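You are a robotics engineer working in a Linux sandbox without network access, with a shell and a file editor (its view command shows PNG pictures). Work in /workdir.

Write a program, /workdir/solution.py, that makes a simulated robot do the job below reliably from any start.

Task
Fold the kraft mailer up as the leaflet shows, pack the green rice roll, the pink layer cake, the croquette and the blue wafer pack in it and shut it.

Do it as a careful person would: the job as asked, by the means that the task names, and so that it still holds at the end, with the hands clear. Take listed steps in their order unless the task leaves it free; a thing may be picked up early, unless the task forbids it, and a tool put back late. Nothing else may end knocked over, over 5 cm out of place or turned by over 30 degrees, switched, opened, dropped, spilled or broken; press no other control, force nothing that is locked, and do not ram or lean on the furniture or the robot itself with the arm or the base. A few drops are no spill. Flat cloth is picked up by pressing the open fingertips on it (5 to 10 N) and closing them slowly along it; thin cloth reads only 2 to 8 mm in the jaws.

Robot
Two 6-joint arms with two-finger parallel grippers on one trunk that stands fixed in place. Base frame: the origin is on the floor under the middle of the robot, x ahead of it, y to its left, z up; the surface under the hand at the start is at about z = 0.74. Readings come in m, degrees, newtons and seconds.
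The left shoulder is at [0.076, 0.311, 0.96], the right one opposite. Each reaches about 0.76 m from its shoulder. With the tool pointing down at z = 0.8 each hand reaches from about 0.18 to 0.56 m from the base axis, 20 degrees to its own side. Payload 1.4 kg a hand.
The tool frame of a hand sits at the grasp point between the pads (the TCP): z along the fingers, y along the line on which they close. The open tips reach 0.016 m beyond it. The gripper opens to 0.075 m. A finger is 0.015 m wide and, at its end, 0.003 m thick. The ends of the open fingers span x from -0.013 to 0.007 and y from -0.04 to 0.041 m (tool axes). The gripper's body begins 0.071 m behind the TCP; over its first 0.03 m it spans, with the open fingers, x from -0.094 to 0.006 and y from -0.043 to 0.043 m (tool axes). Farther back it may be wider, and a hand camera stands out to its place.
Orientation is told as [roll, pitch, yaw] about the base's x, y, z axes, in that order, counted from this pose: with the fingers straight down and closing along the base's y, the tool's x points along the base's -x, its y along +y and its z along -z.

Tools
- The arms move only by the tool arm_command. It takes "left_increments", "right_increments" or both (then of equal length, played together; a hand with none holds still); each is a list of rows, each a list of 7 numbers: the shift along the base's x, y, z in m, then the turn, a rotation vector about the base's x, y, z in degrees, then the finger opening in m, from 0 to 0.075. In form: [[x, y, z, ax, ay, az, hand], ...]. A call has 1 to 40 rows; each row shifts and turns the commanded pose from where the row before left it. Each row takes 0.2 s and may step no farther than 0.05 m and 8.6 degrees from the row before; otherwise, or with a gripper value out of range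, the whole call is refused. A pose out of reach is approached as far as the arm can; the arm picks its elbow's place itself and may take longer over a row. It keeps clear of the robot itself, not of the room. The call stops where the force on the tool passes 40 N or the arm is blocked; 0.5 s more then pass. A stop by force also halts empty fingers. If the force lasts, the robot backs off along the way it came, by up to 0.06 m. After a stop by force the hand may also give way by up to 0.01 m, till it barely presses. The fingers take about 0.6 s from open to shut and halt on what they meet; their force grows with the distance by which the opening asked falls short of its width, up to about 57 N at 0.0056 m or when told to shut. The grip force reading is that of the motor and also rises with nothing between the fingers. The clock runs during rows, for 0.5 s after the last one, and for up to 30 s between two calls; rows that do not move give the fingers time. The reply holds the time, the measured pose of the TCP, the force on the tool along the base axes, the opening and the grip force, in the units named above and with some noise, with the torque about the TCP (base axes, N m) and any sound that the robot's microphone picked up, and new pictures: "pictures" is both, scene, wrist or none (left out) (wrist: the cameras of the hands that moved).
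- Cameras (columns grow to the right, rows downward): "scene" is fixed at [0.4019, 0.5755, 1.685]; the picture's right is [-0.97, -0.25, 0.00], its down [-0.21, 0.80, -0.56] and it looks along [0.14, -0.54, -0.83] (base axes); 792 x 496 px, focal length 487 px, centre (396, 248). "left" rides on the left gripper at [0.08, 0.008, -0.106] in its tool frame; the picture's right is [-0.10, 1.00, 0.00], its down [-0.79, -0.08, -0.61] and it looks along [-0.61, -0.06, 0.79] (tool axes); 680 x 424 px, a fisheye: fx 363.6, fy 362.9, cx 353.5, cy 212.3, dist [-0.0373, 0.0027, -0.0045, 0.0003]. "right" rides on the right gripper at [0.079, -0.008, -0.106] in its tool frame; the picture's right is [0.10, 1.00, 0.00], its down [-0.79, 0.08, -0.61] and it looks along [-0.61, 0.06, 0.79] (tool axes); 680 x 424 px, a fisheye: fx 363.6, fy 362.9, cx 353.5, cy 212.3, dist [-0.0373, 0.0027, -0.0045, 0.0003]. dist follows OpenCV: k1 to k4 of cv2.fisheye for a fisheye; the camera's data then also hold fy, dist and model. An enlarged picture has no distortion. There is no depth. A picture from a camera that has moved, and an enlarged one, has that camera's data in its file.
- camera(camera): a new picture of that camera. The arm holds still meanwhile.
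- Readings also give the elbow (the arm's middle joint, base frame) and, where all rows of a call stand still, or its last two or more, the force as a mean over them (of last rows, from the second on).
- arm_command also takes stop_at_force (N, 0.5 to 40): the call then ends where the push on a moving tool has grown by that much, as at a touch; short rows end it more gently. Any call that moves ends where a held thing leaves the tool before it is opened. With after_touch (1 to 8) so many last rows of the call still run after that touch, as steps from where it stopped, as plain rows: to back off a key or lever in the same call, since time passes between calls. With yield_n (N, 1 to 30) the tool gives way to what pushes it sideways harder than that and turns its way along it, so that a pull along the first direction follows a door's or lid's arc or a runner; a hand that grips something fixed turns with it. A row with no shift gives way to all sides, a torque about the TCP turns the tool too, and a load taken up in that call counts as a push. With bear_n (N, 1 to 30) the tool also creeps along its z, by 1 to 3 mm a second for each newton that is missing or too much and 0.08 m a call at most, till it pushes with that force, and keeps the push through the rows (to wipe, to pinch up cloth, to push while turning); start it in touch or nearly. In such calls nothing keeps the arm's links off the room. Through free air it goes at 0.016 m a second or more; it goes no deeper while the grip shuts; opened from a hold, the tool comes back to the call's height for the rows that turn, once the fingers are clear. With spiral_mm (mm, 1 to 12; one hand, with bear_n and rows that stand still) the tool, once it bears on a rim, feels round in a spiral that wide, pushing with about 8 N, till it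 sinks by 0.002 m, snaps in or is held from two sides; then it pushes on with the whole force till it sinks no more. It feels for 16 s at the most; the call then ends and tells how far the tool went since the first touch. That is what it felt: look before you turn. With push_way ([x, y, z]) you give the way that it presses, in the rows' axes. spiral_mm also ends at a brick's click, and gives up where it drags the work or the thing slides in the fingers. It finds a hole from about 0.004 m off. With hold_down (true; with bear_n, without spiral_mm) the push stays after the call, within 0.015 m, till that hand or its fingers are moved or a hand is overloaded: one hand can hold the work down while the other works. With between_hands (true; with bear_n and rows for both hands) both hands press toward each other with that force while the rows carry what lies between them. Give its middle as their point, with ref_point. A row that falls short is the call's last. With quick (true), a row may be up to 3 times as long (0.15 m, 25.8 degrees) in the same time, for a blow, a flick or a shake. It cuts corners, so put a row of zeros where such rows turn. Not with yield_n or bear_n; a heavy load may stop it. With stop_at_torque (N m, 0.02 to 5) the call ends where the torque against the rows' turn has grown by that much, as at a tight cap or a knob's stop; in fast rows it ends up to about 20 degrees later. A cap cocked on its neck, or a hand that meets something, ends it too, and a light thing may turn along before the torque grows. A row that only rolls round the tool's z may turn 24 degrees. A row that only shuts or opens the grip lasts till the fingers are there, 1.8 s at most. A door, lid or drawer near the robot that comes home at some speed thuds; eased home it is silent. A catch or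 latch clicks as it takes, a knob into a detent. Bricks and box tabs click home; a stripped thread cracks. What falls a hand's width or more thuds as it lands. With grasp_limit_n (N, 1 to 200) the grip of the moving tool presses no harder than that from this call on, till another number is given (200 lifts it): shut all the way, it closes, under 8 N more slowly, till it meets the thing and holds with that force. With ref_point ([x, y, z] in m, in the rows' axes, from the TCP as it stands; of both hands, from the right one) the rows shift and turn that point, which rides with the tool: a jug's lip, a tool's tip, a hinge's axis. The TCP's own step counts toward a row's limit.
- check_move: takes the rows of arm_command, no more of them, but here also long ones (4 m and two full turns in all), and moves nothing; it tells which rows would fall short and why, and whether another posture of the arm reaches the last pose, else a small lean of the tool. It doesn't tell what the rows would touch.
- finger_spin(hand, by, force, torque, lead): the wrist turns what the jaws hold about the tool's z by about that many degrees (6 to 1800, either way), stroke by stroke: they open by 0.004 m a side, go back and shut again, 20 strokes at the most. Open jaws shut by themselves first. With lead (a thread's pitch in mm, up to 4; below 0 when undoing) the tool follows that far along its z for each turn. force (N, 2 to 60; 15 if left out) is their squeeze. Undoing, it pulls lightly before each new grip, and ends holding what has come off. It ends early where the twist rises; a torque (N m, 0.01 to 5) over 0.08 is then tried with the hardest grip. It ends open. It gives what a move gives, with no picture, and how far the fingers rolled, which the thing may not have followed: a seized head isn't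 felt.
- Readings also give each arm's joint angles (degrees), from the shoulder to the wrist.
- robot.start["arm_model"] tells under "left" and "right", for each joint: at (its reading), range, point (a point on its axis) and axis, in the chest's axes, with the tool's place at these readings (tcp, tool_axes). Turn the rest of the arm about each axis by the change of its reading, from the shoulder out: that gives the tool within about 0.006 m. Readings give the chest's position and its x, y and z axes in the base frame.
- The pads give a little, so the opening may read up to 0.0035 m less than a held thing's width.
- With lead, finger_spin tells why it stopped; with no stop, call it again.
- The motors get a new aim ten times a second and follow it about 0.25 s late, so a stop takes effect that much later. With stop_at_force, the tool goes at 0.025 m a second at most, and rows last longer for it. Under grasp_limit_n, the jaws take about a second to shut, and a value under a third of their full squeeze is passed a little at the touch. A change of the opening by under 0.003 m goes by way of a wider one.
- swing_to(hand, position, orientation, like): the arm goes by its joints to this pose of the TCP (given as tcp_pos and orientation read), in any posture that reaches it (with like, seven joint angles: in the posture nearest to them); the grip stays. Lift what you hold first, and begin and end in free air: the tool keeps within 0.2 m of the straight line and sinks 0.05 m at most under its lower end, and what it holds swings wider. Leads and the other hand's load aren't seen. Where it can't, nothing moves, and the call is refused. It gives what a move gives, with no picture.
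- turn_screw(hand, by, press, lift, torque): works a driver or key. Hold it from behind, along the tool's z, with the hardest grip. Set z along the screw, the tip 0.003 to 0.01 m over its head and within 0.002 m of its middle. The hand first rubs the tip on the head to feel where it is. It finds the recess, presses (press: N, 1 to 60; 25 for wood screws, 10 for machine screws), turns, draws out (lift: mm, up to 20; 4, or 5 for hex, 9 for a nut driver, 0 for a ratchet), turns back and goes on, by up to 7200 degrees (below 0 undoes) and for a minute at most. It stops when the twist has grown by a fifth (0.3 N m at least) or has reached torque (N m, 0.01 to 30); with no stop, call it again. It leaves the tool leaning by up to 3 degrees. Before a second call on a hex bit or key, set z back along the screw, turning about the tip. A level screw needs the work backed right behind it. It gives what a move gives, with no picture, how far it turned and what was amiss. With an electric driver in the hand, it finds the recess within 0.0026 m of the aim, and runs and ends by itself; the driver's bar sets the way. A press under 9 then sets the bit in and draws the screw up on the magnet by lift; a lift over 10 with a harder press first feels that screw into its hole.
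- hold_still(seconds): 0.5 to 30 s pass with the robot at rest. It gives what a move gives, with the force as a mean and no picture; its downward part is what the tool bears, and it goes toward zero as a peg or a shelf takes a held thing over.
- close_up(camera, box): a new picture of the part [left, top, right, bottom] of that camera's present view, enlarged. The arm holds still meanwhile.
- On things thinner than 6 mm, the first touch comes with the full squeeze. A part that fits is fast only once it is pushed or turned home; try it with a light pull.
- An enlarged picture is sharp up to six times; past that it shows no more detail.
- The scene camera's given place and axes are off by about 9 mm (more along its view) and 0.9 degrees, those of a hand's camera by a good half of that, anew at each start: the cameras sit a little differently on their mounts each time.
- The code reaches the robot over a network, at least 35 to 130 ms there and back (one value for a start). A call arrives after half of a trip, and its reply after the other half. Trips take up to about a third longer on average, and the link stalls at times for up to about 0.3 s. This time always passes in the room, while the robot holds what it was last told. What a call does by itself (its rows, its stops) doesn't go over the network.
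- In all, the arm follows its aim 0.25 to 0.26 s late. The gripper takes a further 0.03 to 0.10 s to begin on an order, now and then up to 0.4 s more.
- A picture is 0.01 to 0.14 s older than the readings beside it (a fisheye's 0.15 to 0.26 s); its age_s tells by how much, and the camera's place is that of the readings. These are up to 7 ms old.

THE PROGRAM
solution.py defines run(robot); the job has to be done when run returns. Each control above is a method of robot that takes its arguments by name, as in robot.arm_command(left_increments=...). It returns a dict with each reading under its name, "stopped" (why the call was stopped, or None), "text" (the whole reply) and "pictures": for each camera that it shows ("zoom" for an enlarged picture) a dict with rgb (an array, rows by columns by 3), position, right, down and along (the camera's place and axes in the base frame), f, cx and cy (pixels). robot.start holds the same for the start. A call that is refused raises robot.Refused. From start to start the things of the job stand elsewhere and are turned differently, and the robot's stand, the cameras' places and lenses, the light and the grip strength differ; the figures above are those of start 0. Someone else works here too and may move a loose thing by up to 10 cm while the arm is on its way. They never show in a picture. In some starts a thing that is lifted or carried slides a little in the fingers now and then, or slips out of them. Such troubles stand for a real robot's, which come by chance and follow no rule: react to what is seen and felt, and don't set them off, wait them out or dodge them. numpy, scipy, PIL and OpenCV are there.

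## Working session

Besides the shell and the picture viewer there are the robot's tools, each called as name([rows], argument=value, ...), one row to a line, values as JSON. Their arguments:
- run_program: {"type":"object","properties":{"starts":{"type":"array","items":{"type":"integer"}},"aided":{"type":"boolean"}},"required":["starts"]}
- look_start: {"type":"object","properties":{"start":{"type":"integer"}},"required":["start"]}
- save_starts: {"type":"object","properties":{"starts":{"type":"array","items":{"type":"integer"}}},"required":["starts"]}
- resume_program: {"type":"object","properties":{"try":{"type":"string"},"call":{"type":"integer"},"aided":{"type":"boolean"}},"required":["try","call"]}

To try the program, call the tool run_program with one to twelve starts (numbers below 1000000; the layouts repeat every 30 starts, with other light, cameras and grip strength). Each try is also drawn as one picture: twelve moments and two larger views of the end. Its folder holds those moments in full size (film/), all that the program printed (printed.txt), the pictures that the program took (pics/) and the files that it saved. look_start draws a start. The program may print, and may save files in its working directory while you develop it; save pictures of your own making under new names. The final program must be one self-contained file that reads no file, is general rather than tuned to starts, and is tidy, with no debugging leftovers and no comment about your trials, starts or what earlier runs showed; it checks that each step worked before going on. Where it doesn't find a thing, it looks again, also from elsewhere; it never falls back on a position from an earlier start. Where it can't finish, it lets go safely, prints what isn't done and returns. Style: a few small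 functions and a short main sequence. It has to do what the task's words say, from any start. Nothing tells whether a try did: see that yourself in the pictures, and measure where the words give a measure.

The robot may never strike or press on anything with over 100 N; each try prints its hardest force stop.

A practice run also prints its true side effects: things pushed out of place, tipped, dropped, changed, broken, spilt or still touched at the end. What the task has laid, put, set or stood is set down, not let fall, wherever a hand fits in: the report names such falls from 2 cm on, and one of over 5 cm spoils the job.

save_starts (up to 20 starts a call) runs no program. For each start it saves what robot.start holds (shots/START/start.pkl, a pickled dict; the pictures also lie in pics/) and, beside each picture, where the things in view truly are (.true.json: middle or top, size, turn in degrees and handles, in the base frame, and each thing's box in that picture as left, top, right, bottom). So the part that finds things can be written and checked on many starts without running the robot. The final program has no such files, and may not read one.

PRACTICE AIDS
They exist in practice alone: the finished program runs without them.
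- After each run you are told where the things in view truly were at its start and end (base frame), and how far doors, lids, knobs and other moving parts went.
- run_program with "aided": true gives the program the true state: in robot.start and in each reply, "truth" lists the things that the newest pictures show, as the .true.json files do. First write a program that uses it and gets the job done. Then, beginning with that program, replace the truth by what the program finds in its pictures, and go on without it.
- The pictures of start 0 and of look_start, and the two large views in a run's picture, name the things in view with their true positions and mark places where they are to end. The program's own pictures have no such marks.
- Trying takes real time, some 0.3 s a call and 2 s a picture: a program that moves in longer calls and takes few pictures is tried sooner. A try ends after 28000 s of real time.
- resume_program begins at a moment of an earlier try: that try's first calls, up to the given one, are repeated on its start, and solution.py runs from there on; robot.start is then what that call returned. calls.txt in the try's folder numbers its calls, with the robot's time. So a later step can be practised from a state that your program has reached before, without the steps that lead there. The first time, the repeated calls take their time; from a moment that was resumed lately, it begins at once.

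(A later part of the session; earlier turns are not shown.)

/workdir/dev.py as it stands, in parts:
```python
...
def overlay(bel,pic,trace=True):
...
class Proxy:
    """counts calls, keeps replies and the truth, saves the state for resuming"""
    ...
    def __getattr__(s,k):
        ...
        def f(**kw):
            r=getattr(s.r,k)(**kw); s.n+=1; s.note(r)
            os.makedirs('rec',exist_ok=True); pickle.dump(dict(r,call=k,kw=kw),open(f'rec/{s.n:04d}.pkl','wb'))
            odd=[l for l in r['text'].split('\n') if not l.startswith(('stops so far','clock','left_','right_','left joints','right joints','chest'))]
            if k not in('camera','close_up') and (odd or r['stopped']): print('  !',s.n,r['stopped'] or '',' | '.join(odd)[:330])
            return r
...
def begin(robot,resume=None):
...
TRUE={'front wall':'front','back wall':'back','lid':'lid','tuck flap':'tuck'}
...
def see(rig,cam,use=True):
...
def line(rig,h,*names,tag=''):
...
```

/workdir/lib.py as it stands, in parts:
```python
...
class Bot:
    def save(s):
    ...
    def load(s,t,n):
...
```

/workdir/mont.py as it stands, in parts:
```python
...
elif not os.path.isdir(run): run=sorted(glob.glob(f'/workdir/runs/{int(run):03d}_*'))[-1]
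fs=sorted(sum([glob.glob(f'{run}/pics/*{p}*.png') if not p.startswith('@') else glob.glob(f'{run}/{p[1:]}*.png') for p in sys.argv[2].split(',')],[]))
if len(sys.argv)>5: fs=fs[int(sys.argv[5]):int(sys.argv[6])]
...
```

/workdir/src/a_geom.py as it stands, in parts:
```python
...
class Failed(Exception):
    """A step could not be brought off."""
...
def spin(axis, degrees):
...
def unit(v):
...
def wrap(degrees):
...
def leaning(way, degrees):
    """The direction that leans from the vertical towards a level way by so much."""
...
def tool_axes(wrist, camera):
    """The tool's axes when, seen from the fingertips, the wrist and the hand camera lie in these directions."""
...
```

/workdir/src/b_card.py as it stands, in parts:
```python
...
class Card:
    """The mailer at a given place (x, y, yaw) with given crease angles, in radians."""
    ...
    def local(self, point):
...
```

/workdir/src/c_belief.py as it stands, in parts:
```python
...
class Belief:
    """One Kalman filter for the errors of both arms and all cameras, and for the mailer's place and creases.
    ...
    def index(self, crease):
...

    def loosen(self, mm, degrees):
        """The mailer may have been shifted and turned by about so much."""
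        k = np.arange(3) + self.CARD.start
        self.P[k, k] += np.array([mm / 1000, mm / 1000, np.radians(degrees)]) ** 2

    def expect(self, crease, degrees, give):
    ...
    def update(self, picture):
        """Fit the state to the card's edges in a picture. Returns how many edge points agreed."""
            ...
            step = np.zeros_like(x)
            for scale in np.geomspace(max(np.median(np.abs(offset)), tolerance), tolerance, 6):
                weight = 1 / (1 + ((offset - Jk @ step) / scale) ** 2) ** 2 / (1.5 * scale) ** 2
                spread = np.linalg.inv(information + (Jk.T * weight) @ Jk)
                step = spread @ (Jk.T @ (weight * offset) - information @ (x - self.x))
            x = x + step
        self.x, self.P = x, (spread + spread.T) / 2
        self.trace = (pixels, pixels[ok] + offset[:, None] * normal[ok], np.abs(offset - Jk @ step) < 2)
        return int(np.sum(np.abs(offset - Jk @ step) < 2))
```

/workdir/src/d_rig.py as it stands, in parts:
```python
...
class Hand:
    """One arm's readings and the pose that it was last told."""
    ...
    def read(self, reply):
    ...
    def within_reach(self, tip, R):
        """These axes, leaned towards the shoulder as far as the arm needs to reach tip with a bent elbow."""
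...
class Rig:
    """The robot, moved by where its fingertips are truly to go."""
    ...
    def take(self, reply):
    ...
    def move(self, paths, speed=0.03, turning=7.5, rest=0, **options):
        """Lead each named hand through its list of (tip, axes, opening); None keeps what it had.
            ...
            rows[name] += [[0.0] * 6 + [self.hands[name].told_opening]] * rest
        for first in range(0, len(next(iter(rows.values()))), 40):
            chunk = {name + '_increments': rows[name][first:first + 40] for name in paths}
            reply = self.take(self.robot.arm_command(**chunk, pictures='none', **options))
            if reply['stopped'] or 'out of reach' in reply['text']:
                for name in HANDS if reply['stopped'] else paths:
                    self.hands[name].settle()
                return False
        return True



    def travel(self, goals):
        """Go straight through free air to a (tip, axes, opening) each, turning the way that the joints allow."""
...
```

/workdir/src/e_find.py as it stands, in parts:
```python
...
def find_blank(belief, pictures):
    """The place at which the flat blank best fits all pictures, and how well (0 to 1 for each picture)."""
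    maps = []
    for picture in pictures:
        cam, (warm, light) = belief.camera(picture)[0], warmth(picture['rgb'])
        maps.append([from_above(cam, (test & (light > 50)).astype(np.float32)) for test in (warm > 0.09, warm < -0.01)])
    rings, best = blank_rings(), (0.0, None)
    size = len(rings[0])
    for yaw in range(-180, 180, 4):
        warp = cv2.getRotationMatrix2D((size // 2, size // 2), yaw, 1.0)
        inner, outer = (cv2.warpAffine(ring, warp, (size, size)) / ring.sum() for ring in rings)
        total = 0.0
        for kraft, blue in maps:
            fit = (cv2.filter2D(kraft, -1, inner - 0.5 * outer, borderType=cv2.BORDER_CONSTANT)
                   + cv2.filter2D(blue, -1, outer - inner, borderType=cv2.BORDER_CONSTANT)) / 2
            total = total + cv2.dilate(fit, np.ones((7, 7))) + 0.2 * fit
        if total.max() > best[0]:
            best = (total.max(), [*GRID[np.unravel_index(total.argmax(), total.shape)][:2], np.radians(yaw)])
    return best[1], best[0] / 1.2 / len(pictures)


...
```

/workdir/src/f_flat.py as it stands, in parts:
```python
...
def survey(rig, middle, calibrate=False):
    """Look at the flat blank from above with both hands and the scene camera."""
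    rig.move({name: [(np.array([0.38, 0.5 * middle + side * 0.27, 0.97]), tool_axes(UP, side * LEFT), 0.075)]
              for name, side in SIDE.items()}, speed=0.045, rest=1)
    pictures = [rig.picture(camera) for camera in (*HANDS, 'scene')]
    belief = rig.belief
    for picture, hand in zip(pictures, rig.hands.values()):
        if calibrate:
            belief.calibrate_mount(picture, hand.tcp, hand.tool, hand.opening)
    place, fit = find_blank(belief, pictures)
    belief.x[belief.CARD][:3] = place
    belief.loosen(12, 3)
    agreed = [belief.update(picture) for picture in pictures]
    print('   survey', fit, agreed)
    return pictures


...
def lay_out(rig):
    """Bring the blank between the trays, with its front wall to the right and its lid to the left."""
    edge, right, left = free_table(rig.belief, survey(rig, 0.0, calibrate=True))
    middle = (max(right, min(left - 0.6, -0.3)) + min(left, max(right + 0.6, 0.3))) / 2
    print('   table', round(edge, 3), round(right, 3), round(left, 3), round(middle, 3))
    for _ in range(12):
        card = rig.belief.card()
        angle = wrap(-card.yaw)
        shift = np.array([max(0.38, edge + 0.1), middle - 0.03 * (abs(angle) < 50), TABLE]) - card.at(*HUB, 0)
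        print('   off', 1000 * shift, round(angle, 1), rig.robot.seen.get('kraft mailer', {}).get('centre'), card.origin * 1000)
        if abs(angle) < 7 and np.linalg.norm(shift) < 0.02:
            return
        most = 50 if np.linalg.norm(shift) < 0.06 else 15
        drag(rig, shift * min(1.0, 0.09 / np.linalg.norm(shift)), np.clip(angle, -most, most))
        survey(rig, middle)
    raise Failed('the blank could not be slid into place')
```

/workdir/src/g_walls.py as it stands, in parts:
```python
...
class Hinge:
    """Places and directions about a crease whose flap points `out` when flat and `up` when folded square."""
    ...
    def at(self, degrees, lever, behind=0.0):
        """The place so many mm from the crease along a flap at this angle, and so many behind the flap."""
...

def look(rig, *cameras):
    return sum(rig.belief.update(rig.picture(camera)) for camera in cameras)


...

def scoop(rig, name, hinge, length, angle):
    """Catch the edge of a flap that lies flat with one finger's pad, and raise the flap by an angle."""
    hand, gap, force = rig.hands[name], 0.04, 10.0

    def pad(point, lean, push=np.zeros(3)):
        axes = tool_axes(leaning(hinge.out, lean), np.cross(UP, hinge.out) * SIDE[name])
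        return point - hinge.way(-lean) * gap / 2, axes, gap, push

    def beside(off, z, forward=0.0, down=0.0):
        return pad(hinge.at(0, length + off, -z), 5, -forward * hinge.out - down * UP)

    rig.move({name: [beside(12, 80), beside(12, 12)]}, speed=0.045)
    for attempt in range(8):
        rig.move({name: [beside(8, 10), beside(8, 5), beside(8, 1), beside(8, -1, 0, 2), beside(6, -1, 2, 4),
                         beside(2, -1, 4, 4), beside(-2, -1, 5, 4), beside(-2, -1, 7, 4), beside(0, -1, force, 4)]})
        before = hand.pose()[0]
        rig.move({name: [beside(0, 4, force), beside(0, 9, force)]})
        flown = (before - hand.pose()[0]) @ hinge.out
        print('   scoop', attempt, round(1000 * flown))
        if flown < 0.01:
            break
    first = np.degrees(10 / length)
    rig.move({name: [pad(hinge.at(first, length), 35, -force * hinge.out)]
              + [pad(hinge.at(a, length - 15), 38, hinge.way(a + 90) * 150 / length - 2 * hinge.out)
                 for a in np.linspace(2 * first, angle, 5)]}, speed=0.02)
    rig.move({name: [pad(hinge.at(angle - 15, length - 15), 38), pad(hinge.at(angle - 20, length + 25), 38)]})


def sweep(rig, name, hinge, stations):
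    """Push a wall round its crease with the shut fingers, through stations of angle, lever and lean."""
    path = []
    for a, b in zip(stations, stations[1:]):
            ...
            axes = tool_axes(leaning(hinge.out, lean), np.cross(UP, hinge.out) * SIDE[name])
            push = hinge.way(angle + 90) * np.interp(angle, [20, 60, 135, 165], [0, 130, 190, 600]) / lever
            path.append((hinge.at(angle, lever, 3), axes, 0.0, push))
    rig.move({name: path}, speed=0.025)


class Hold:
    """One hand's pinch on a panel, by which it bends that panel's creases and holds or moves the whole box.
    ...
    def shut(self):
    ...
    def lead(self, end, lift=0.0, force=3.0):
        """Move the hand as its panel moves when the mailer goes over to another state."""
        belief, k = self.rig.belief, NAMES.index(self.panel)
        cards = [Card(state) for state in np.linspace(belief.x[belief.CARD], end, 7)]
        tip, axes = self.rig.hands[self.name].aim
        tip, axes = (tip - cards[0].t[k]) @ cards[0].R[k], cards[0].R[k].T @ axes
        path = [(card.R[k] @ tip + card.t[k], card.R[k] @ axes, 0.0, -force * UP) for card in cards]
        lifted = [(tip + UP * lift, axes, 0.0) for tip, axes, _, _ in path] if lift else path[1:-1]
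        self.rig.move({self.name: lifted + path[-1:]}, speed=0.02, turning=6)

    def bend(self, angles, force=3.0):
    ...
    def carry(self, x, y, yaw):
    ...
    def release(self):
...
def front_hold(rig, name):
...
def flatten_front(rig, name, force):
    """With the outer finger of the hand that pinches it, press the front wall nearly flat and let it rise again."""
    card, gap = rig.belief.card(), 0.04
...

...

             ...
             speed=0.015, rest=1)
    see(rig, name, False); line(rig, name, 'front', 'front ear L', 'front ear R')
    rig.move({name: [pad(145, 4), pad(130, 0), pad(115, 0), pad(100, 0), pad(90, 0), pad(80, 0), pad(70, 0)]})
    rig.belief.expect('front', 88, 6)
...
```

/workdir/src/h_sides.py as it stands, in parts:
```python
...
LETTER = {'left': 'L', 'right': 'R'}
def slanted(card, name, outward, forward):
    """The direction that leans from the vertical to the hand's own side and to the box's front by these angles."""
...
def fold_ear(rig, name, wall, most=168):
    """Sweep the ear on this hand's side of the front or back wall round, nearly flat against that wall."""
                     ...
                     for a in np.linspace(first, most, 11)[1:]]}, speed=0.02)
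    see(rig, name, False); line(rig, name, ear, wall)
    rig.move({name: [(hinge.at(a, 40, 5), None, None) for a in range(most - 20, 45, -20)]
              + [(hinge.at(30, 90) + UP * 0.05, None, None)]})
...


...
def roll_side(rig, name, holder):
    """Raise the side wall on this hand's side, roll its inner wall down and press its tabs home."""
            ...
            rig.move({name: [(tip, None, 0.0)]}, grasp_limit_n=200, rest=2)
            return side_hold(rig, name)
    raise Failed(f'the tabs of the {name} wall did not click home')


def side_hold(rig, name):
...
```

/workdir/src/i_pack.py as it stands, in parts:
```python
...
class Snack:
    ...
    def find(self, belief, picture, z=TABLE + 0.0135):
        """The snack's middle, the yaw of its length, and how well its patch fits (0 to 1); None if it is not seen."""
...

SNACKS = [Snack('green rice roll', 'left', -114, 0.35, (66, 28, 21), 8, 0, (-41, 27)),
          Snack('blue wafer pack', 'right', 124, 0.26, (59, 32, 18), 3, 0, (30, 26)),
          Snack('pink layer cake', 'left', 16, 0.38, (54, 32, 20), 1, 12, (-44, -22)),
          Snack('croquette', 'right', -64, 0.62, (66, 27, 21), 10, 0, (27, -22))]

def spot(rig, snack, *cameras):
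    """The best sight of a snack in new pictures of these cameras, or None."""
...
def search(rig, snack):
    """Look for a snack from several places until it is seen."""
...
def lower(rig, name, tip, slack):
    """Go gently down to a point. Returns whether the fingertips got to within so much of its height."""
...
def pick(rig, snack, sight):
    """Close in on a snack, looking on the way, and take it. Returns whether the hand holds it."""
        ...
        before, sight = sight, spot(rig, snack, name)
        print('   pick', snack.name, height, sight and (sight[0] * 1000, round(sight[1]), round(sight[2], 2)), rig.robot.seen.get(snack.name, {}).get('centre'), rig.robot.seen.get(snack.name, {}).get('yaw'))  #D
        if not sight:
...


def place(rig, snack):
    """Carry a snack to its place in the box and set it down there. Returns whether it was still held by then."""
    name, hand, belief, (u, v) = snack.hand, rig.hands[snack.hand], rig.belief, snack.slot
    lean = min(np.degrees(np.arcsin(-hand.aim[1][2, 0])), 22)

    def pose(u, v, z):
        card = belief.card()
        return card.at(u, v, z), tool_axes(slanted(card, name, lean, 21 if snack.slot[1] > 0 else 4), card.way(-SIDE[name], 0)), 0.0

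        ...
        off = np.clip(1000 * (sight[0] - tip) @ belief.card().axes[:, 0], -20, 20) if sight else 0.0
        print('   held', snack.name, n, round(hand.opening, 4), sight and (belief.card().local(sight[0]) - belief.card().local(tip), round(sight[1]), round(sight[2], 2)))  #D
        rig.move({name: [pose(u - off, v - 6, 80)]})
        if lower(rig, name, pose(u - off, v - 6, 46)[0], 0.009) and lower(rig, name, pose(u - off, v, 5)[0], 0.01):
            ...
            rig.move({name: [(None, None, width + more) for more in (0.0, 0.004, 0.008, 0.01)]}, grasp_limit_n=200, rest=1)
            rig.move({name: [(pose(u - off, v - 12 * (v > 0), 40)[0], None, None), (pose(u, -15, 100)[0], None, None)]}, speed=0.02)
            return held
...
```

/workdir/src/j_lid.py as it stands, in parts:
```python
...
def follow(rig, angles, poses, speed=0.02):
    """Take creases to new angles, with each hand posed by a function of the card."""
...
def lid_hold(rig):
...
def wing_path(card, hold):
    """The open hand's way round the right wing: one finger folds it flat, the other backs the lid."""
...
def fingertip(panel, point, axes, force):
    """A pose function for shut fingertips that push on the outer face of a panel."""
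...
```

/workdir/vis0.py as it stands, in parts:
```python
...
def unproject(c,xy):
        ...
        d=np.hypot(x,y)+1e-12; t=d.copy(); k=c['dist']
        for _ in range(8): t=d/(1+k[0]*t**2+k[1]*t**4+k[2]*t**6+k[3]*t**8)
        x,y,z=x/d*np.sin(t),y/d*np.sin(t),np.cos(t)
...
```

```bash
cd /workdir; python3 - <<'E'
import re
def sub(f,a,b,n=1):
    s=open(f).read(); assert a in s,(f,a); open(f,'w').write(s.replace(a,b) if n==0 else s.replace(a,b,n))
sub('src/c_belief.py','''    def loosen(self, mm, degrees):
        """The mailer may have been shifted and turned by about so much."""
        k = np.arange(3) + self.CARD.start
        self.P[k, k] += np.array([mm / 1000, mm / 1000, np.radians(degrees)]) ** 2
''','''    def loosen(self, mm, degrees):
        """The mailer may have been shifted and turned by about so much, and its creases may have eased a little."""
        k = np.arange(self.CARD.start, self.CARD.stop)
        self.P[k, k] += np.r_[mm / 1000, mm / 1000, np.radians([degrees] + [0.7] * len(CREASES))] ** 2
''')
sub('src/c_belief.py',"< 2)\n        return int","< 2)  #D\n        return int")
sub('src/d_rig.py',"        return True\n\n\n\n    def travel","        return True\n\n    def travel")
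s=open('src/d_rig.py').read()
s+='''
    def look(self, *cameras, mm=2.0):
        """Bring the belief up to date with new pictures, and return the mailer as it now is."""
        self.belief.loosen(mm, mm / 2)
        for camera in cameras:
            self.belief.update(self.picture(camera))
        return self.belief.card()

    def park(self, *names):
        """Raise hands beside the mailer, with their cameras on it."""
        y = self.belief.card().origin[1]
        self.travel({name: (np.array([0.36, y + SIDE[name] * 0.25, 0.95]), tool_axes(UP, SIDE[name] * LEFT), 0.075)
                     for name in names})

    def press_on(self, name, point, axes, force):
        """Set a hand's shut fingertips down on a point and keep them pressing there."""
        self.travel({name: (point + UP * 0.1, axes, 0.0)})
        self.move({name: [(point + UP * 0.012, None, None)]}, speed=0.045)
        self.move({name: [(point - UP * 0.006, None, None)]}, speed=0.004)
        self.move({name: [(point, None, None, -force * UP)]})

    def lift_off(self, name, height=0.1):
        tip = self.hands[name].pose()[0]
        self.move({name: [(tip, None, None), (tip + UP * height, None, None)]}, speed=0.04)

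    def riding(self, name, panel):
        """A function that gives, for any state of the mailer, the hand's pose if it keeps its place on a panel."""
        card, k, (tip, axes) = self.belief.card(), NAMES.index(panel), self.hands[name].aim
        tip, axes = (tip - card.t[k]) @ card.R[k], card.R[k].T @ axes
        return lambda card: (card.R[k] @ tip + card.t[k], card.R[k] @ axes, 0.0)
'''
open('src/d_rig.py','w').write(s)
s=open('src/g_walls.py').read()
a=s.index("def look("); b=s.index("def scoop(")
s=s[:a]+s[b:]
s=s.replace("        print('   scoop', attempt, round(1000 * flown))\n","        log('scoop', round(1000 * flown))  #D\n").replace("for attempt in range(8)","for _ in range(8)")
s=s.replace("[20, 60, 135, 165], [0, 130, 190, 600]","[20, 60, 135], [0, 130, 190]")
s=s.replace('''        belief, k = self.rig.belief, NAMES.index(self.panel)
        cards = [Card(state) for state in np.linspace(belief.x[belief.CARD], end, 7)]
        tip, axes = self.rig.hands[self.name].aim
        tip, axes = (tip - cards[0].t[k]) @ cards[0].R[k], cards[0].R[k].T @ axes
        path = [(card.R[k] @ tip + card.t[k], card.R[k] @ axes, 0.0, -force * UP) for card in cards]
''','''        belief, pose = self.rig.belief, self.rig.riding(self.name, self.panel)
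        path = [(*pose(Card(state)), -force * UP) for state in np.linspace(belief.x[belief.CARD], end, 7)]
''')
s=s.replace("    see(rig, name, False); line(rig, name, 'front', 'front ear L', 'front ear R')\n","    peek(rig, name)  #D\n")
s+='''

def lift_flap(rig, name, crease, u, length, angle, least):
    """Scoop up the front or back wall until it stays raised by at least so much."""
    for _ in range(4):
        card, v = rig.look(name), PANELS[crease][2][1]
        scoop(rig, name, Hinge(card.at(u, v * 58, 0.8), card.way(0, v)), length, angle)
        rig.belief.expect(crease, least, 12)
        if rig.look(name).angle[crease] > least:
            return
    raise Failed(f'the {crease} wall could not be lifted off the table')


def crease_front(rig):
    """While the left hand holds the base down, the right one lifts the front wall off the table."""
    card = rig.belief.card()
    rig.press_on('left', card.at(30, 15, 1.6), tool_axes(leaning(card.way(0, 1), 45), card.way(-1, 0)), 20)
    lift_flap(rig, 'right', 'front', 30, 61, 74, 25)
    rig.move({'right': [(card.at(30, -130, 90), None, None)]})
    rig.lift_off('left')


def raise_back(rig):
    """While the right hand holds the base down, the left one bends the back wall well past upright."""
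    card = rig.belief.card()
    rig.travel({'left': (card.at(0, 300, 90), tool_axes(leaning(card.way(0, 1), 5), card.way(-1, 0)), 0.04)})
    rig.press_on('right', card.at(0, -28, 1.6), tool_axes(leaning(card.way(0, -1), 45), card.way(-1, 0)), 20)
    lift_flap(rig, 'left', 'back', 0, 232.7, 60, 10)
    card = rig.belief.card()
    sweep(rig, 'left', Hinge(card.at(0, 58, 0.8), card.way(0, 1)),
          [(25, 260, 55), (8, 255, 55), (10, 210, 55), (55, 210, 55), (70, 170, 55), (75, 45, 50), (120, 45, 30),
           (170, 45, 20)])
    peek(rig, 'left')  #D
    sweep(rig, 'left', Hinge(card.at(0, 58, 0.8), card.way(0, 1)), [(170, 45, 20), (70, 45, 35), (55, 80, 45)])
    for crease, angle in (('back', 78), ('lid', 0), ('back ear L', -6), ('back ear R', -6)):
        rig.belief.expect(crease, angle, 6)
    rig.move({'left': [(card.at(0, 200, 120), None, None)]}, speed=0.045)
    rig.travel({'left': (card.at(-60, 400, 240), tool_axes(UP, LEFT), 0.075)})
    rig.lift_off('right', 0.05)
    if rig.look('left', 'right').angle['back'] < 55:
        raise Failed('the back wall did not stay up')


def turn_round(rig):
    """Hand the mailer on by its front wall from right to left, so that this wall faces the robot."""
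    hold = Hold(rig, 'right', 'front', (40, -100), (0, -1), (-1, 0))
    hold.take()
    hold.bend({'front': 105})
    hold.bend({'front': 90})
    hold.carry(0.44, rig.middle, -75)
    rig.look('left')
    hold.release()
    rig.belief.expect('front', 55, 10)
    rig.look('right', 'left')
    rig.park('right')
    hold = front_hold(rig, 'left')
    hold.take()
    hold.bend({'front': 90})
    hold.carry(0.42, rig.middle, -90)
    rig.belief.expect('back', 72, 6)
    if abs(wrap(rig.look('right').yaw + 90)) > 12:
        raise Failed('the mailer could not be turned round')


def raise_front(rig):
    """Bend the front wall so far that it stands upright by itself; the left hand then holds it again."""
    card, hold = rig.belief.card(), front_hold(rig, 'left')
    rig.press_on('right', card.at(60, 18, 1.6), tool_axes(slanted(card, 'right', 30, 0), card.way(1, 0)), 15)
    for force in (17, 20, 24):
        flatten_front(rig, 'left', force)
        card = rig.look('left')
        rig.move({'left': [(*hold.pose(card), 0.04)]})
        hold.shut()
        hold.bend({'front': 90})
        if card.angle['front'] > 83:
            break
    rig.lift_off('right')
    rig.park('right')
'''
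open('src/g_walls.py','w').write(s)

s=open('src/h_sides.py').read()
s=s.replace("    see(rig, name, False); line(rig, name, ear, wall)\n","    peek(rig, name)  #D\n")
s=re.sub(r"        see\(rig, name, False\); line\(rig, name, 'outer.*\n","        peek(rig, name, hand.opening, rig.clicks)  #D\n",s)
s=s.replace("            return side_hold(rig, name)\n","            return\n")
s+='''

def ear_hold(rig):
    return Hold(rig, 'left', 'back ear L', (-127, 88), (-1.07, 1), (-1, -1))


def fold_ears(rig, name):
    """Fold in both ears on one hand's side while the other hand holds the front wall."""
    rig.look(name)
    for wall in ('back', 'front'):
        for _ in range(3):
            fold_ear(rig, name, wall)
            rig.belief.expect('back', 65, 8)
            if rig.look(name).angle[f'{wall} ear {LETTER[name]}'] > 68:
                break
        else:
            raise Failed(f'the {name} {wall} ear did not stay folded')


def right_ears(rig):
    fold_ears(rig, 'right')
    front_hold(rig, 'left').release()
    rig.belief.expect('front', 89, 5)
    rig.park('left')


def left_ears(rig):
    rig.look('left', 'right')
    front_hold(rig, 'right').take()
    front_hold(rig, 'right').bend({'front': 90})
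    fold_ears(rig, 'left')


def right_wall(rig):
    """While the left hand holds the back wall upright by its ear, the right one rolls its side wall."""
    hold = ear_hold(rig)
    hold.take()
    hold.bend({'back': 90, 'back ear L': 90}, force=8)
    front_hold(rig, 'right').release()
    rig.belief.expect('front', 89, 5)
    rig.park('right')
    rig.look('right')
    roll_side(rig, 'right', hold)
    hold.release()
    rig.belief.expect('back', 88, 3)
    rig.park('left')


def left_wall(rig):
    """While the right hand holds the finished side wall, the left one rolls the other."""
    rig.look('left')
    roll_side(rig, 'left', side_hold(rig, 'right'))
    for name in HANDS:
        side_hold(rig, name).release()
    rig.park(*HANDS)
    rig.look(*HANDS, 'scene')
'''
open('src/h_sides.py','w').write(s)

s=open('src/i_pack.py').read()
s=s.replace("(-41, 27))","(-41, 29))").replace("(30, 26))","(30, 28))").replace("(-44, -22))","(-44, -17))").replace("(27, -22))","(27, -18))")
s=s.replace("print('   pick'","log('pick'").replace("print('   held'","log('held'")
s=s.replace('''    lean = min(np.degrees(np.arcsin(-hand.aim[1][2, 0])), 22)
''','''    lean, forward = min(np.degrees(np.arcsin(-hand.aim[1][2, 0])), 22), 21 * (v > 0)
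    shy = v - 0.3 * forward
''').replace("21 if snack.slot[1] > 0 else 4","forward").replace("u - off, v - 6,","u - off, shy,").replace("pose(u - off, v - 12 * (v > 0), 40)","pose(u - off, v - 0.6 * forward, 40)")
s+='''

def coax(rig, snack, sight):
    """Draw a snack that lies beyond the hand's grasp nearer, with the fingertips on its top."""
    name, hand = snack.hand, rig.hands[snack.hand]
    home = unit((hand.chain.points[1] - sight[0]) * [1, 1, 0])
    top = sight[0] + UP * snack.size[2] / 2
    axes = hand.within_reach(top + UP * 0.04, tool_axes(UP, SIDE[name] * np.cross(home, UP) + 0.3 * home))
    rig.travel({name: (top + UP * 0.04, axes, 0.0)})
    sight = spot(rig, snack, name) or sight
    way = spin(UP, sight[1]) @ AHEAD
    top = sight[0] + UP * snack.size[2] / 2 + way * np.sign(way @ home) * 0.012
    rig.move({name: [(top + UP * 0.015, None, None)]})
    lower(rig, name, top - UP * 0.004, 1.0)
    rig.move({name: [(top, None, None, -4 * UP), (top + home * 0.05, None, None, 2 * home - 4 * UP)]}, speed=0.01)
    rig.lift_off(name, 0.06)


def packed(rig, snack):
    """Whether the hand above the box sees the snack lie in it, clear of where the wings and the tuck go."""
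    picture = rig.picture(snack.hand)
    rig.belief.loosen(5, 3)
    rig.belief.update(picture)
    sight = snack.find(rig.belief, picture, TABLE + 0.012)
    log('packed', snack.name, sight and (rig.belief.card().local(sight[0]), round(sight[1]), round(sight[2], 2)))  #D
    return bool(sight) and (np.abs(rig.belief.card().local(sight[0])[:2]) < [56, 44]).all()


def pack(rig):
    for snack in SNACKS:
        for _ in range(7):
            if pick(rig, snack, search(rig, snack)) and place(rig, snack) and packed(rig, snack):
                break
        else:
            raise Failed(f'the {snack.name} could not be packed')
        rig.park(snack.hand)
'''
open('src/i_pack.py','w').write(s)

s=open('src/j_lid.py').read()
s+='''

def right_wing(rig):
    """While the left hand steadies the lid, the right one folds its wing flat and pinches wing and lid together."""
    rig.look(*HANDS, mm=4)
    steady = Hold(rig, 'left', 'lid', (-60, 208), (-1.43, 1), (-1, -1.43), 85)
    steady.take()
    card, hold = rig.look('right'), lid_hold(rig)
    path = wing_path(card, hold)
    rig.travel({'right': (path[0][0] + card.axes @ [0.02, -0.04, 0.03], *path[0][1:3])})
    rig.move({'right': path[:1]})
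    rig.move({'right': path[1:]}, speed=0.015)
    rig.move({'right': [(*hold.pose(card), 0.0)]}, rest=3)
    rig.belief.expect('wing R', 172, 1)
    steady.release()


def left_wing(rig):
    """The left hand pushes its wing in, and the right one lowers the lid until that wing is inside the wall."""
    card = rig.look('left')
    axes = tool_axes(slanted(card, 'left', 55, 0), card.way(-1, 0))
    wing = fingertip('wing L', (-121, 192, -5), axes, 2)
    rig.move({'left': [(card.on('wing L', u, v, -12), axes, 0.0) for u, v in ((-175, 200), (-121, 192))]}, speed=0.04)
    follow(rig, {'wing L': 102}, {'left': wing})
    peek(rig, 'left')  #D
    follow(rig, {'lid': 45}, {'left': wing, 'right': rig.riding('right', 'lid')})
    card = rig.belief.card()
    rig.move({'left': [(card.on('wing L', -121, 192, -20), None, None),
                       (card.on('wing L', -121, 192, -60) + UP * 0.05, None, None)]})
    rig.belief.expect('wing L', 88, 4)


def tuck_in(rig):
    """The left fingertips bend the tuck and keep it bent while the right hand lowers it behind the front wall."""
    belief, k = rig.belief, NAMES.index('tuck')
    card = belief.card()
    axes = tool_axes(slanted(card, 'left', 25, 28), card.way(-1, 0))
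    rig.travel({'left': (card.at(-130, -30, 210), axes, 0.0)})
    card = rig.look(*HANDS)
    keep, first, force = rig.riding('right', 'lid'), card.angle['lid'], np.array([0.0, 0.0, 3.0])
    rig.move({'left': [(card.on('tuck', -5, 280, off), axes, 0.0) for off in (-35, -10)]})
    for lid, tuck in [(first, a) for a in range(10, 111, 10)] + [(46, 114), (52, 113), (58, 111), (64, 108), (72, 103)]:
        belief.expect('lid', lid, 3)
        belief.expect('tuck', tuck, 4)
        card = belief.card()
        goal = card.on('tuck', -5, 233.8 + np.interp(tuck if lid < 46 else 118, [80, 118], [47, 36]), -3)
        for _ in range(3):
            push = card.R[k] @ force
            rig.move({'left': [(goal, axes, 0.0, push)], 'right': [(*keep(card), -push * [1, 1, 0.7])]})
            short = (goal - rig.hands['left'].pose()[0]) @ card.R[k] * [0, 1, 1]
            force = np.clip(force + 200 * short, [0, -4, 0], [0, 4, 12])
            if np.linalg.norm(short) < 0.004:
                break
        if lid >= 46: peek(rig, 'left', force)  #D
    rig.move({'left': [(card.on('tuck', -5, 264, -25), None, None), (card.at(-20, -85, 135), None, None)],
              'right': [(None, None, None)]})
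    belief.expect('tuck', 100, 5)


def shut_lid(rig):
    """The left hand takes the lid over, the right one draws out from under it, and the left one presses it shut."""
    card = rig.belief.card()
    axes = tool_axes(slanted(card, 'left', 20, 0), card.way(-1, 0))
    rig.move({'left': [(card.on('lid', -15, 195, -40), axes, 0.0)]})
    card = rig.look('left')
    finger = fingertip('lid', (-15, 195, -2), axes, 3)
    rig.move({'left': [(card.on('lid', -15, 195, -8), axes, 0.0), finger(card)]}, speed=0.01)
    (tip, grip), (across, along, inward) = rig.hands['right'].aim, card.R[NAMES.index('lid')].T
    pivot = tip + 0.03 * across
    rig.move({'right': [(pivot + spin(along, a) @ (tip - pivot) - up * inward, spin(along, a) @ grip, gap) for a, gap, up in
                        ((0, 0.004, 0), (7, 0.009, 0), (14, 0.018, 0.002), (22, 0.032, 0.005))]}, turning=4)
    peek(rig, 'left')  #D
    tip, grip = rig.hands['right'].aim
    rig.move({'right': [(tip - 0.1 * grip[:, 2], None, None)]}, speed=0.015)
    rig.belief.expect('wing R', 100, 5)
    rig.park('right')
    rig.look('right', mm=8)
    follow(rig, {'lid': 90, 'tuck': 88}, {'left': finger})
    rig.move({'left': [(None, None, None, -6 * UP)]}, rest=2)
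    rig.lift_off('left')
    rig.park('left')
    if rig.look(*HANDS, 'scene').angle['lid'] < 84:
        raise Failed('the lid did not stay shut')
'''
open('src/j_lid.py','w').write(s)
s=open('src/f_flat.py').read()
s=s.replace("    agreed = [belief.update(picture) for picture in pictures]\n    print('   survey', fit, agreed)\n","    for picture in pictures:\n        belief.update(picture)\n    log('survey', fit)  #D\n")
s=s.replace("    print('   table', round(edge, 3), round(right, 3), round(left, 3), round(middle, 3))\n","    log('table', round(edge, 3), round(right, 3), round(left, 3), round(middle, 3))  #D\n")
s=re.sub(r"        print\('   off'.*\n","        log('off', 1000 * shift, round(angle, 1))  #D\n",s)
s=s.replace("    middle = (max(","    middle = rig.middle = (max(")
open('src/f_flat.py','w').write(s)
open('src/k_main.py','w').write('''

# ---------------------------------------------------------------- the job

STEPS = (lay_out, crease_front, raise_back, turn_round, raise_front, right_ears, left_ears, right_wall, left_wall,
         pack, right_wing, left_wing, tuck_in, shut_lid)


def let_go(rig):
    """Open both hands and draw them back and up."""
    for name, hand in rig.hands.items():
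        tip, axes = hand.pose()
        rig.move({name: [(tip, axes, max(hand.opening, 0.012) + 0.012), (tip - 0.08 * axes[:, 2] + 0.03 * UP, None, None)]},
                 speed=0.01, grasp_limit_n=200)


def run(robot):
    rig = Rig(robot)
    for k, step in enumerate(STEPS):
        try:
            step(rig)
        except (Failed, robot.Refused) as trouble:
            let_go(rig)
            print(f'Stopped: {trouble}. Not done:', ', '.join(s.__name__.replace('_', ' ') for s in STEPS[k:]))
            return
    print('The mailer is folded, packed and shut.')
''')
s=open('dev.py').read()
s=s.replace("print('  !',s.n,","log('  !',s.n,")
s+='''
# ---- harness for whole runs
import traceback
def log(*a):
    with open('log.txt','a') as f: print(*a,file=f)
def state(rig):
    c=rig.belief.card(); s=rig.robot.seen; m=s.get('kraft mailer'); out=[]
    out.append('E(%.0f,%.0f,%.0f)'%(*c.origin[:2]*1000,c.yaw))
    if m: out.append('T-E(%.0f,%.0f,%.0f)'%(*(np.array(m['centre'][:2])-c.origin[:2])*1000,wrap(m['yaw']-c.yaw))+(' tilt%s'%m['tilt'] if m.get('tilt') else ''))
    T={TRUE[n]:t['now'] for n,t in s.items() if 'now' in t}; last=rig.__dict__.setdefault('last',{})
    for n in CREASES:
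        t=T.get(n); e=c.angle[n]
        if t is not None and (abs(t-last.get(n,0))>2.5 or abs(t-e)>7): out.append('%s %.0f/%.0f'%(short(n) if ' ' in n else n,t,e)); last[n]=t
    return ' '.join(out)
_update=Belief.update
CUR=[None]
def _logupdate(self,picture):
    self.trace=None; n=_update(self,picture); rig=CUR[0]
    if rig is not None:
        os.makedirs('ov',exist_ok=True); Image.fromarray(overlay(self,picture)).save(f'ov/{rig.robot.n:04d}_{picture["camera"]}.jpg',quality=88)
        log(rig.robot.n,picture['camera'][0],'%d/%d'%(n,len(self.trace[0]) if self.trace else 0),state(rig))
    return n
Belief.update=_logupdate
PEEK=[True]
def peek(rig,name,*more):
    if not PEEK[0]: return
    p=rig.picture('scene'); H=rig.hands[name]; c=rig.belief.card()
    os.makedirs('ov',exist_ok=True); Image.fromarray(overlay(rig.belief,p,False)).save(f'ov/{rig.robot.n:04d}_peek.jpg',quality=88)
    log(rig.robot.n,'peek',state(rig),'| tip',c.local(H.pose()[0]).round(),'aim',c.local(H.aim[0]).round(),'F',(H.force@c.axes).round(),*more)
_steer=Hand.steer
def _logsteer(self,*a):
    r=_steer(self,*a)
    if self.miss>0.003 and CUR[0] is not None and getattr(self,'told_miss',None)!=CUR[0].robot.n:
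        self.told_miss=CUR[0].robot.n; log('  MISS',CUR[0].robot.n,self.name,'%.3f'%self.miss,np.degrees(self.aim_q).round())
    return r
Hand.steer=_logsteer
def whole(robot,resume=None,last=None,peeks=True):
    """resume=(run,start,step name)"""
    PEEK[0]=peeks; names=[s.__name__ for s in STEPS]; first=0
    if resume:
        px=Proxy(robot); rig,px.n,px.truth=pickle.load(open(_g.glob(f'/workdir/runs/{resume[0]:03d}_start{resume[1]}/ck/{resume[2]}.pkl')[0],'rb')); rig.robot=px; first=names.index(resume[2])
    else: rig=begin(robot)
    CUR[0]=rig
    for step in STEPS[first:names.index(last)+1 if last else None]:
        px=rig.robot; rig.robot=None; os.makedirs('ck',exist_ok=True); pickle.dump((rig,px.n,px.truth),open(f'ck/{step.__name__}.pkl','wb')); rig.robot=px
        log('==',step.__name__,px.n)
        try: step(rig)
        except (Failed,robot.Refused) as e: log('FAILED',e); print('FAILED',step.__name__,e); return
        except Exception: log(traceback.format_exc()); print('ERROR',step.__name__,traceback.format_exc()[-300:]); return
    log('== end',rig.robot.n); print('DONE')
Rig.move=_move; Rig.picture=_picture
'''
open('dev.py','w').write(s)
E
sed -i 's/{p\[1:\]}\*.png/{p[1:]}*/' mont.py
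python3 -c "
from dev import *
c=Card(np.r_[0.44,0,np.radians(-90),np.radians([{'back':90,'lid':72}.get(n,0) for n in CREASES])])
across,along,inward=c.R[NAMES.index('lid')].T
print(across,along,inward,spin(along,22)@across)
"
cat > solution.py <<'E'
import sys
sys.path.insert(0,'/workdir')
from dev import *
def run(robot): whole(robot)
E
```

```text
[ 0. -1.  0.] [-1.  -0.   0.3] [-0.3 -0.  -1. ] [ 0.1 -0.9  0.4]
```

run_program(starts=[0,3], aided=true)

```text
start 0: the program ran to its end; ended at 260 s after 150 calls; force stops 0; side effects: order box front is still touched; order box right front ear is still touched; order box left back ear is still touched; order box left front ear is still touched; picture: runs/072_start0/film.png
truly, at the start (base frame, m): kraft mailer middle [0.464, -0.024, 0.741], turned 63.0 degrees; green rice roll middle [0.519, 0.379, 0.754], turned -67.0 degrees; kraft mailer inside top [0.461, -0.022, 0.742], turned 63.0 degrees; pink layer cake middle [0.595, 0.405, 0.754], turned -76.0 degrees; croquette middle [0.605, -0.408, 0.754], turned 52.0 degrees; blue wafer pack middle [0.539, -0.363, 0.753], turned 61.0 degrees; kraft mailer left wall top middle [0.394, -0.163, 0.741], turned to 0.0 degrees (shut 90.0, open 0.0); kraft mailer left inner wall middle [0.379, -0.193, 0.741], turned to 0.0 degrees (shut 90.0, open 0.0); kraft mailer left outer wall middle [0.409, -0.134, 0.741], turned to -0.0 degrees (shut 90.0, open 0.0); kraft mailer left back ear middle [0.335, -0.087, 0.741], turned to 0.0 degrees (shut 90.0, open 0.0); kraft mailer left front ear middle [0.491, -0.166, 0.741], turned to -0.0 degrees (shut 90.0, open 0.0); kraft mailer left lid wing middle [0.257, -0.039, 0.741], turned to 0.0 degrees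 (shut 90.0, open 0.0); kraft mailer back wall middle [0.385, 0.016, 0.741], turned to -0.0 degrees (shut 90.0, open 0.0); kraft mailer front wall middle [0.544, -0.064, 0.741], turned to 0.0 degrees (shut 90.0, open 0.0); kraft mailer lid middle [0.306, 0.056, 0.741], turned to -0.0 degrees (shut 90.0, open 0.0); snack tray middle [0.557, 0.392, 0.745], turned -71.0 degrees
truly, at the end (base frame, m): kraft mailer middle [0.444, 0.007, 0.741], turned -88.0 degrees; green rice roll middle [0.519, 0.379, 0.754], turned -67.0 degrees; kraft mailer inside top [0.448, 0.007, 0.742], turned -88.0 degrees; pink layer cake middle [0.595, 0.405, 0.754], turned -76.0 degrees; croquette middle [0.605, -0.408, 0.754], turned 52.0 degrees; blue wafer pack middle [0.539, -0.363, 0.753], turned 61.0 degrees; kraft mailer right front ear middle [0.412, -0.085, 0.773], turned to 87.0 degrees (shut 90.0, open 0.0); kraft mailer left back ear middle [0.486, 0.099, 0.778], turned to 86.9 degrees (shut 90.0, open 0.0); kraft mailer left front ear middle [0.405, 0.094, 0.773], turned to 90.7 degrees (shut 90.0, open 0.0); kraft mailer left outer wall middle [0.439, 0.13, 0.741], turned to 0.5 degrees (shut 90.0, open 0.0); kraft mailer right outer wall middle [0.449, -0.116, 0.741], turned to 0.1 degrees (shut 90.0, open 0.0); kraft mailer left wall top middle [0.437, 0.163, 0.742], turned to 0.0 degrees (shut 90.0, open 0.0); kraft mailer right wall top middle [0.45, -0.149, 0.741], turned to 0.0 degrees (shut 90.0, open 0.0); kraft mailer right back ear middle [0.493, -0.081, 0.778], turned to 88.3 degrees (shut 90.0, open 0.0); kraft mailer front wall middle [0.383, 0.004, 0.771], turned to 84.5 degrees (shut 90.0, open 0.0); kraft mailer left inner wall middle [0.436, 0.196, 0.742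], turned to -0.1 degrees (shut 90.0, open 0.0)
truly, parts that move: kraft mailer left wall top turns from 90 (shut) to 0 (open) degrees: 0 at the start, -0.2 to 0 on the way, 0 at the end; kraft mailer left inner wall turns from 90 (shut) to 0 (open) degrees: 0 at the start, -0.1 to 0 on the way, -0.1 at the end; kraft mailer left outer wall turns from 90 (shut) to 0 (open) degrees: -0 at the start, -0 to 0.6 on the way, 0.5 at the end; kraft mailer left back ear turns from 90 (shut) to 0 (open) degrees: 0 at the start, -14.1 to 172 on the way, 86.9 at the end; kraft mailer left front ear turns from 90 (shut) to 0 (open) degrees: -0 at the start, -69.3 to 170.7 on the way, 90.7 at the end; kraft mailer left lid wing turns from 90 (shut) to 0 (open) degrees: 0 at the start, 0 to 0.6 on the way, 0.5 at the end; kraft mailer back wall turns from 90 (shut) to 0 (open) degrees: -0 at the start, -0 to 145.3 on the way, 66.8 at the end; kraft mailer front wall turns from 90 (shut) to 0 (open) degrees: 0 at the start, 0 to 163.3 on the way, 84.5 at the end
FAILED right_wall the tabs of the right wall did not click home

start 3: the program ran to its end; ended at 627 s after 369 calls; force stops 0; side effects: none; picture: runs/072_start3/film.png
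truly, at the start (base frame, m): kraft mailer middle [0.348, 0.072, 0.741], turned -65.0 degrees; green rice roll middle [0.443, 0.464, 0.754], turned 161.0 degrees; kraft mailer inside top [0.352, 0.073, 0.742], turned -65.0 degrees; pink layer cake middle [0.412, 0.391, 0.754], turned 152.0 degrees; croquette middle [0.427, -0.301, 0.754], turned 137.0 degrees; blue wafer pack middle [0.375, -0.362, 0.753], turned 146.0 degrees; kraft mailer left back ear middle [0.379, 0.213, 0.741], turned to 0.0 degrees (shut 90.0, open 0.0); kraft mailer left outer wall middle [0.296, 0.183, 0.741], turned to -0.0 degrees (shut 90.0, open 0.0); kraft mailer left wall top middle [0.282, 0.214, 0.741], turned to 0.0 degrees (shut 90.0, open 0.0); kraft mailer left inner wall middle [0.269, 0.243, 0.741], turned to 0.0 degrees (shut 90.0, open 0.0); kraft mailer back wall middle [0.429, 0.109, 0.741], turned to -0.0 degrees (shut 90.0, open 0.0); kraft mailer left lid wing middle [0.465, 0.244, 0.741], turned to 0.0 degrees (shut 90.0, open 0.0); kraft mailer left front ear middle [0.22, 0.139, 0.741], turned to -0.0 degrees (shut 90.0, open 0.0); kraft mailer lid middle [0.509, 0.146, 0.741], turned to -0.0 degrees (shut 90.0, open 0.0); kraft mailer right front ear middle [0.317, -0.069, 0.741], turned to -0.0 degrees (shut 90.0, open 0.0); kraft mailer front wall middle [0.268, 0.034, 0.741], turned to 0.0 degrees (shut 90.0, open 0.0)
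truly, at the end (base frame, m): kraft mailer middle [0.413, 0.085, 0.741], turned -93.0 degrees; pink layer cake middle [0.399, 0.129, 0.752], turned 87.0 degrees; kraft mailer right wall top middle [0.408, -0.005, 0.803], turned to 86.9 degrees (shut 90.0, open 0.0); kraft mailer left wall top middle [0.417, 0.175, 0.803], turned to 87.8 degrees (shut 90.0, open 0.0); kraft mailer right lid wing middle [0.407, 0.008, 0.792], turned to 105.0 degrees (shut 90.0, open 0.0); kraft mailer left lid wing middle [0.415, 0.169, 0.791], turned to 88.8 degrees (shut 90.0, open 0.0); snack tray middle [0.423, 0.438, 0.745], turned 154.0 degrees; kraft mailer right outer wall middle [0.408, -0.007, 0.772], turned to 89.6 degrees (shut 90.0, open 0.0); kraft mailer left outer wall middle [0.417, 0.177, 0.772], turned to 89.5 degrees (shut 90.0, open 0.0); snack tray middle [0.401, -0.331, 0.745], turned 140.0 degrees; kraft mailer lid middle [0.417, 0.085, 0.814], turned to 81.0 degrees (shut 90.0, open 0.0); kraft mailer tuck flap middle [0.358, 0.087, 0.796], turned to 95.1 degrees (shut 90.0, open 0.0); kraft mailer front wall middle [0.353, 0.088, 0.772], turned to 87.3 degrees (shut 90.0, open 0.0)
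truly, parts that move: kraft mailer left back ear turns from 90 (shut) to 0 (open) degrees: 0 at the start, -19.5 to 164.9 on the way, 89.5 at the end; kraft mailer left outer wall turns from 90 (shut) to 0 (open) degrees: -0 at the start, -0 to 89.8 on the way, 89.5 at the end; kraft mailer left wall top turns from 90 (shut) to 0 (open) degrees: 0 at the start, -0.1 to 88.9 on the way, 87.8 at the end; kraft mailer left inner wall turns from 90 (shut) to 0 (open) degrees: 0 at the start, -0.1 to 105.8 on the way, 91.6 at the end; kraft mailer back wall turns from 90 (shut) to 0 (open) degrees: -0 at the start, -0 to 147.5 on the way, 88.2 at the end; kraft mailer left lid wing turns from 90 (shut) to 0 (open) degrees: 0 at the start, 0 to 108.3 on the way, 88.8 at the end; kraft mailer left front ear turns from 90 (shut) to 0 (open) degrees: -0 at the start, -60.2 to 172 on the way, 89.5 at the end; kraft mailer lid turns from 90 (shut) to 0 (open) degrees: -0 at the start, -13.1 to 81.5 on the way, 81 at the end
DONE
```

```bash
cd /workdir; cut -c1-230 runs/072_start0/log.txt
```

```text
== lay_out 0
4 l 133/284 E(466,-25,64) T-E(-2,1,-1)
4 r 154/283 E(465,-20,64) T-E(-1,-4,-1)
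4 s 135/282 E(466,-25,64) T-E(-2,1,-1)
survey 0.4276819
table 0.312 -0.272 0.296 0.012
off [-4.3 11.7  0. ] -63.6
12 l 135/282 E(420,-20,22) T-E(-4,3,-0)
12 r 113/283 E(418,-19,22) T-E(-2,2,-0)
12 s 135/283 E(418,-19,22) T-E(-2,2,-0)
survey 0.45625997
off [ 14.7 -51.3   0. ] -22.1
20 l 89/281 E(425,-87,5) T-E(-3,2,-0)
20 r 160/285 E(424,-86,5) T-E(-2,1,-0)
20 s 148/283 E(424,-87,5) T-E(-2,2,-0)
survey 0.45761478
off [-7.1 12.8  0. ] -5.1
== crease_front 20
25 r 152/285 E(424,-87,5) T-E(-1,1,0)
scoop 38
scoop 0
33 r 95/160 E(424,-87,5) T-E(-2,2,0) front 37/37
== raise_back 35
41 l 113/152 E(419,-82,7) T-E(5,2,-1) front 33/36
scoop 1
47 l 130/169 E(419,-83,7) T-E(5,1,-0)
48 l 134/169 E(419,-83,7) T-E(5,1,-0)
scoop 1
54 l 126/164 E(419,-83,7) T-E(4,0,-0) back 12/10
56 peek E(419,-83,7) T-E(4,0,-0) back 145/10 lid -4/-0 beL -14/0 beR -14/0 | tip [-1. 16. 23.] aim [-0. 14. 12.] F [-2.  5.  8.]
61 l 25/243 E(420,-83,8) T-E(3,-0,-1) back 70/78 lid 0/-0 beL -2/-6 beR -2/-6
62 r 57/152 E(419,-83,8) T-E(4,0,-1)
== turn_round 62
69 l 170/286 E(441,16,-76) T-E(5,-1,0) front 89/89 back 65/67
71 r 5/127 E(440,16,-77) T-E(28,8,3) front 52/55 back 61/67
72 l 48/280 E(448,20,-79) T-E(20,4,5) front 52/60
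79 r 249/341 E(427,15,-89) T-E(4,-5,-1) front 90/89
== raise_front 79
85 peek E(427,15,-89) T-E(5,-5,-1) front 163/89 feL -69/1 feR -69/0 | tip [-72.  -5.  22.] aim [-66.   5.  25.] F [ -4. -11.  23.]
87 l 146/212 E(423,11,-89) T-E(9,-1,-1) front 84/84 feL -34/-33 feR -35/-34
== right_ears 92
93 r 231/312 E(424,14,-89) T-E(8,-4,-1) front 90/90
96 peek E(424,14,-89) T-E(8,-0,-0) back 54/60 beR 172/-2 | tip [51. 64. 21.] aim [51. 60. 18.] F [ 2. -5.  2.]
98 r 160/313 E(426,15,-88) T-E(6,-1,-1) beR 89/84
101 peek E(426,15,-88) T-E(5,-2,-2) feR 172/-34 | tip [ 51. -48.  23.] aim [ 51. -45.  27.] F [-1.  5. -0.]
103 r 142/291 E(426,17,-89) T-E(5,-4,-1) feR 89/83
== left_ears 105
106 l 197/264 E(428,18,-90) T-E(5,-5,-0) front 84/86
107 r 144/294 E(429,17,-89) T-E(4,-4,-1) feR 89/82
112 l 196/305 E(431,15,-90) T-E(1,-2,-0) front 90/90 feR 89/82
115 peek E(431,15,-90) T-E(3,-8,-2) back 28/54 beL 172/-2 feR 89/82 | tip [-55.  68.  18.] aim [-51.  63.  18.] F [-2. -6.  3.]
117 l 167/267 E(431,14,-91) T-E(2,-6,-1) beL 89/85 feR 89/82
120 peek E(431,14,-91) T-E(2,-6,-0) feL 171/-33 feR 89/82 | tip [-49. -53.  24.] aim [-51. -45.  27.] F [1. 1. 1.]
122 l 67/208 E(430,15,-90) T-E(3,-7,-1) feL 88/83 feR 89/82
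== right_wall 122
129 r 149/309 E(427,10,-90) T-E(7,-2,-1) back 67/91
138 peek E(427,10,-90) T-E(18,-3,3) front 85/90 oR 0/90 tR 0/90 | tip [ 90. -14.  14.] aim [ 89. -15.  10.] F [ 2. -1. 19.] 0.0021 0
142 peek E(427,10,-90) T-E(17,-3,2) feL 90/84 oR 0/90 tR 0/90 | tip [ 90. -16.  13.] aim [ 89. -15.  10.] F [ 3. -2. 22.] 0.0018 0
146 peek E(427,10,-90) T-E(17,-3,2) oR 0/90 tR 0/90 | tip [ 90. -17.  13.] aim [ 89. -15.  10.] F [ 1. -2. 26.] 0.0014 0
150 peek E(427,10,-90) T-E(17,-3,2) oR 0/90 tR 0/90 | tip [ 91. -19.   9.] aim [ 89. -15.  10.] F [ 2. -2. 28.] 0.0017 0
FAILED the tabs of the right wall did not click home
```

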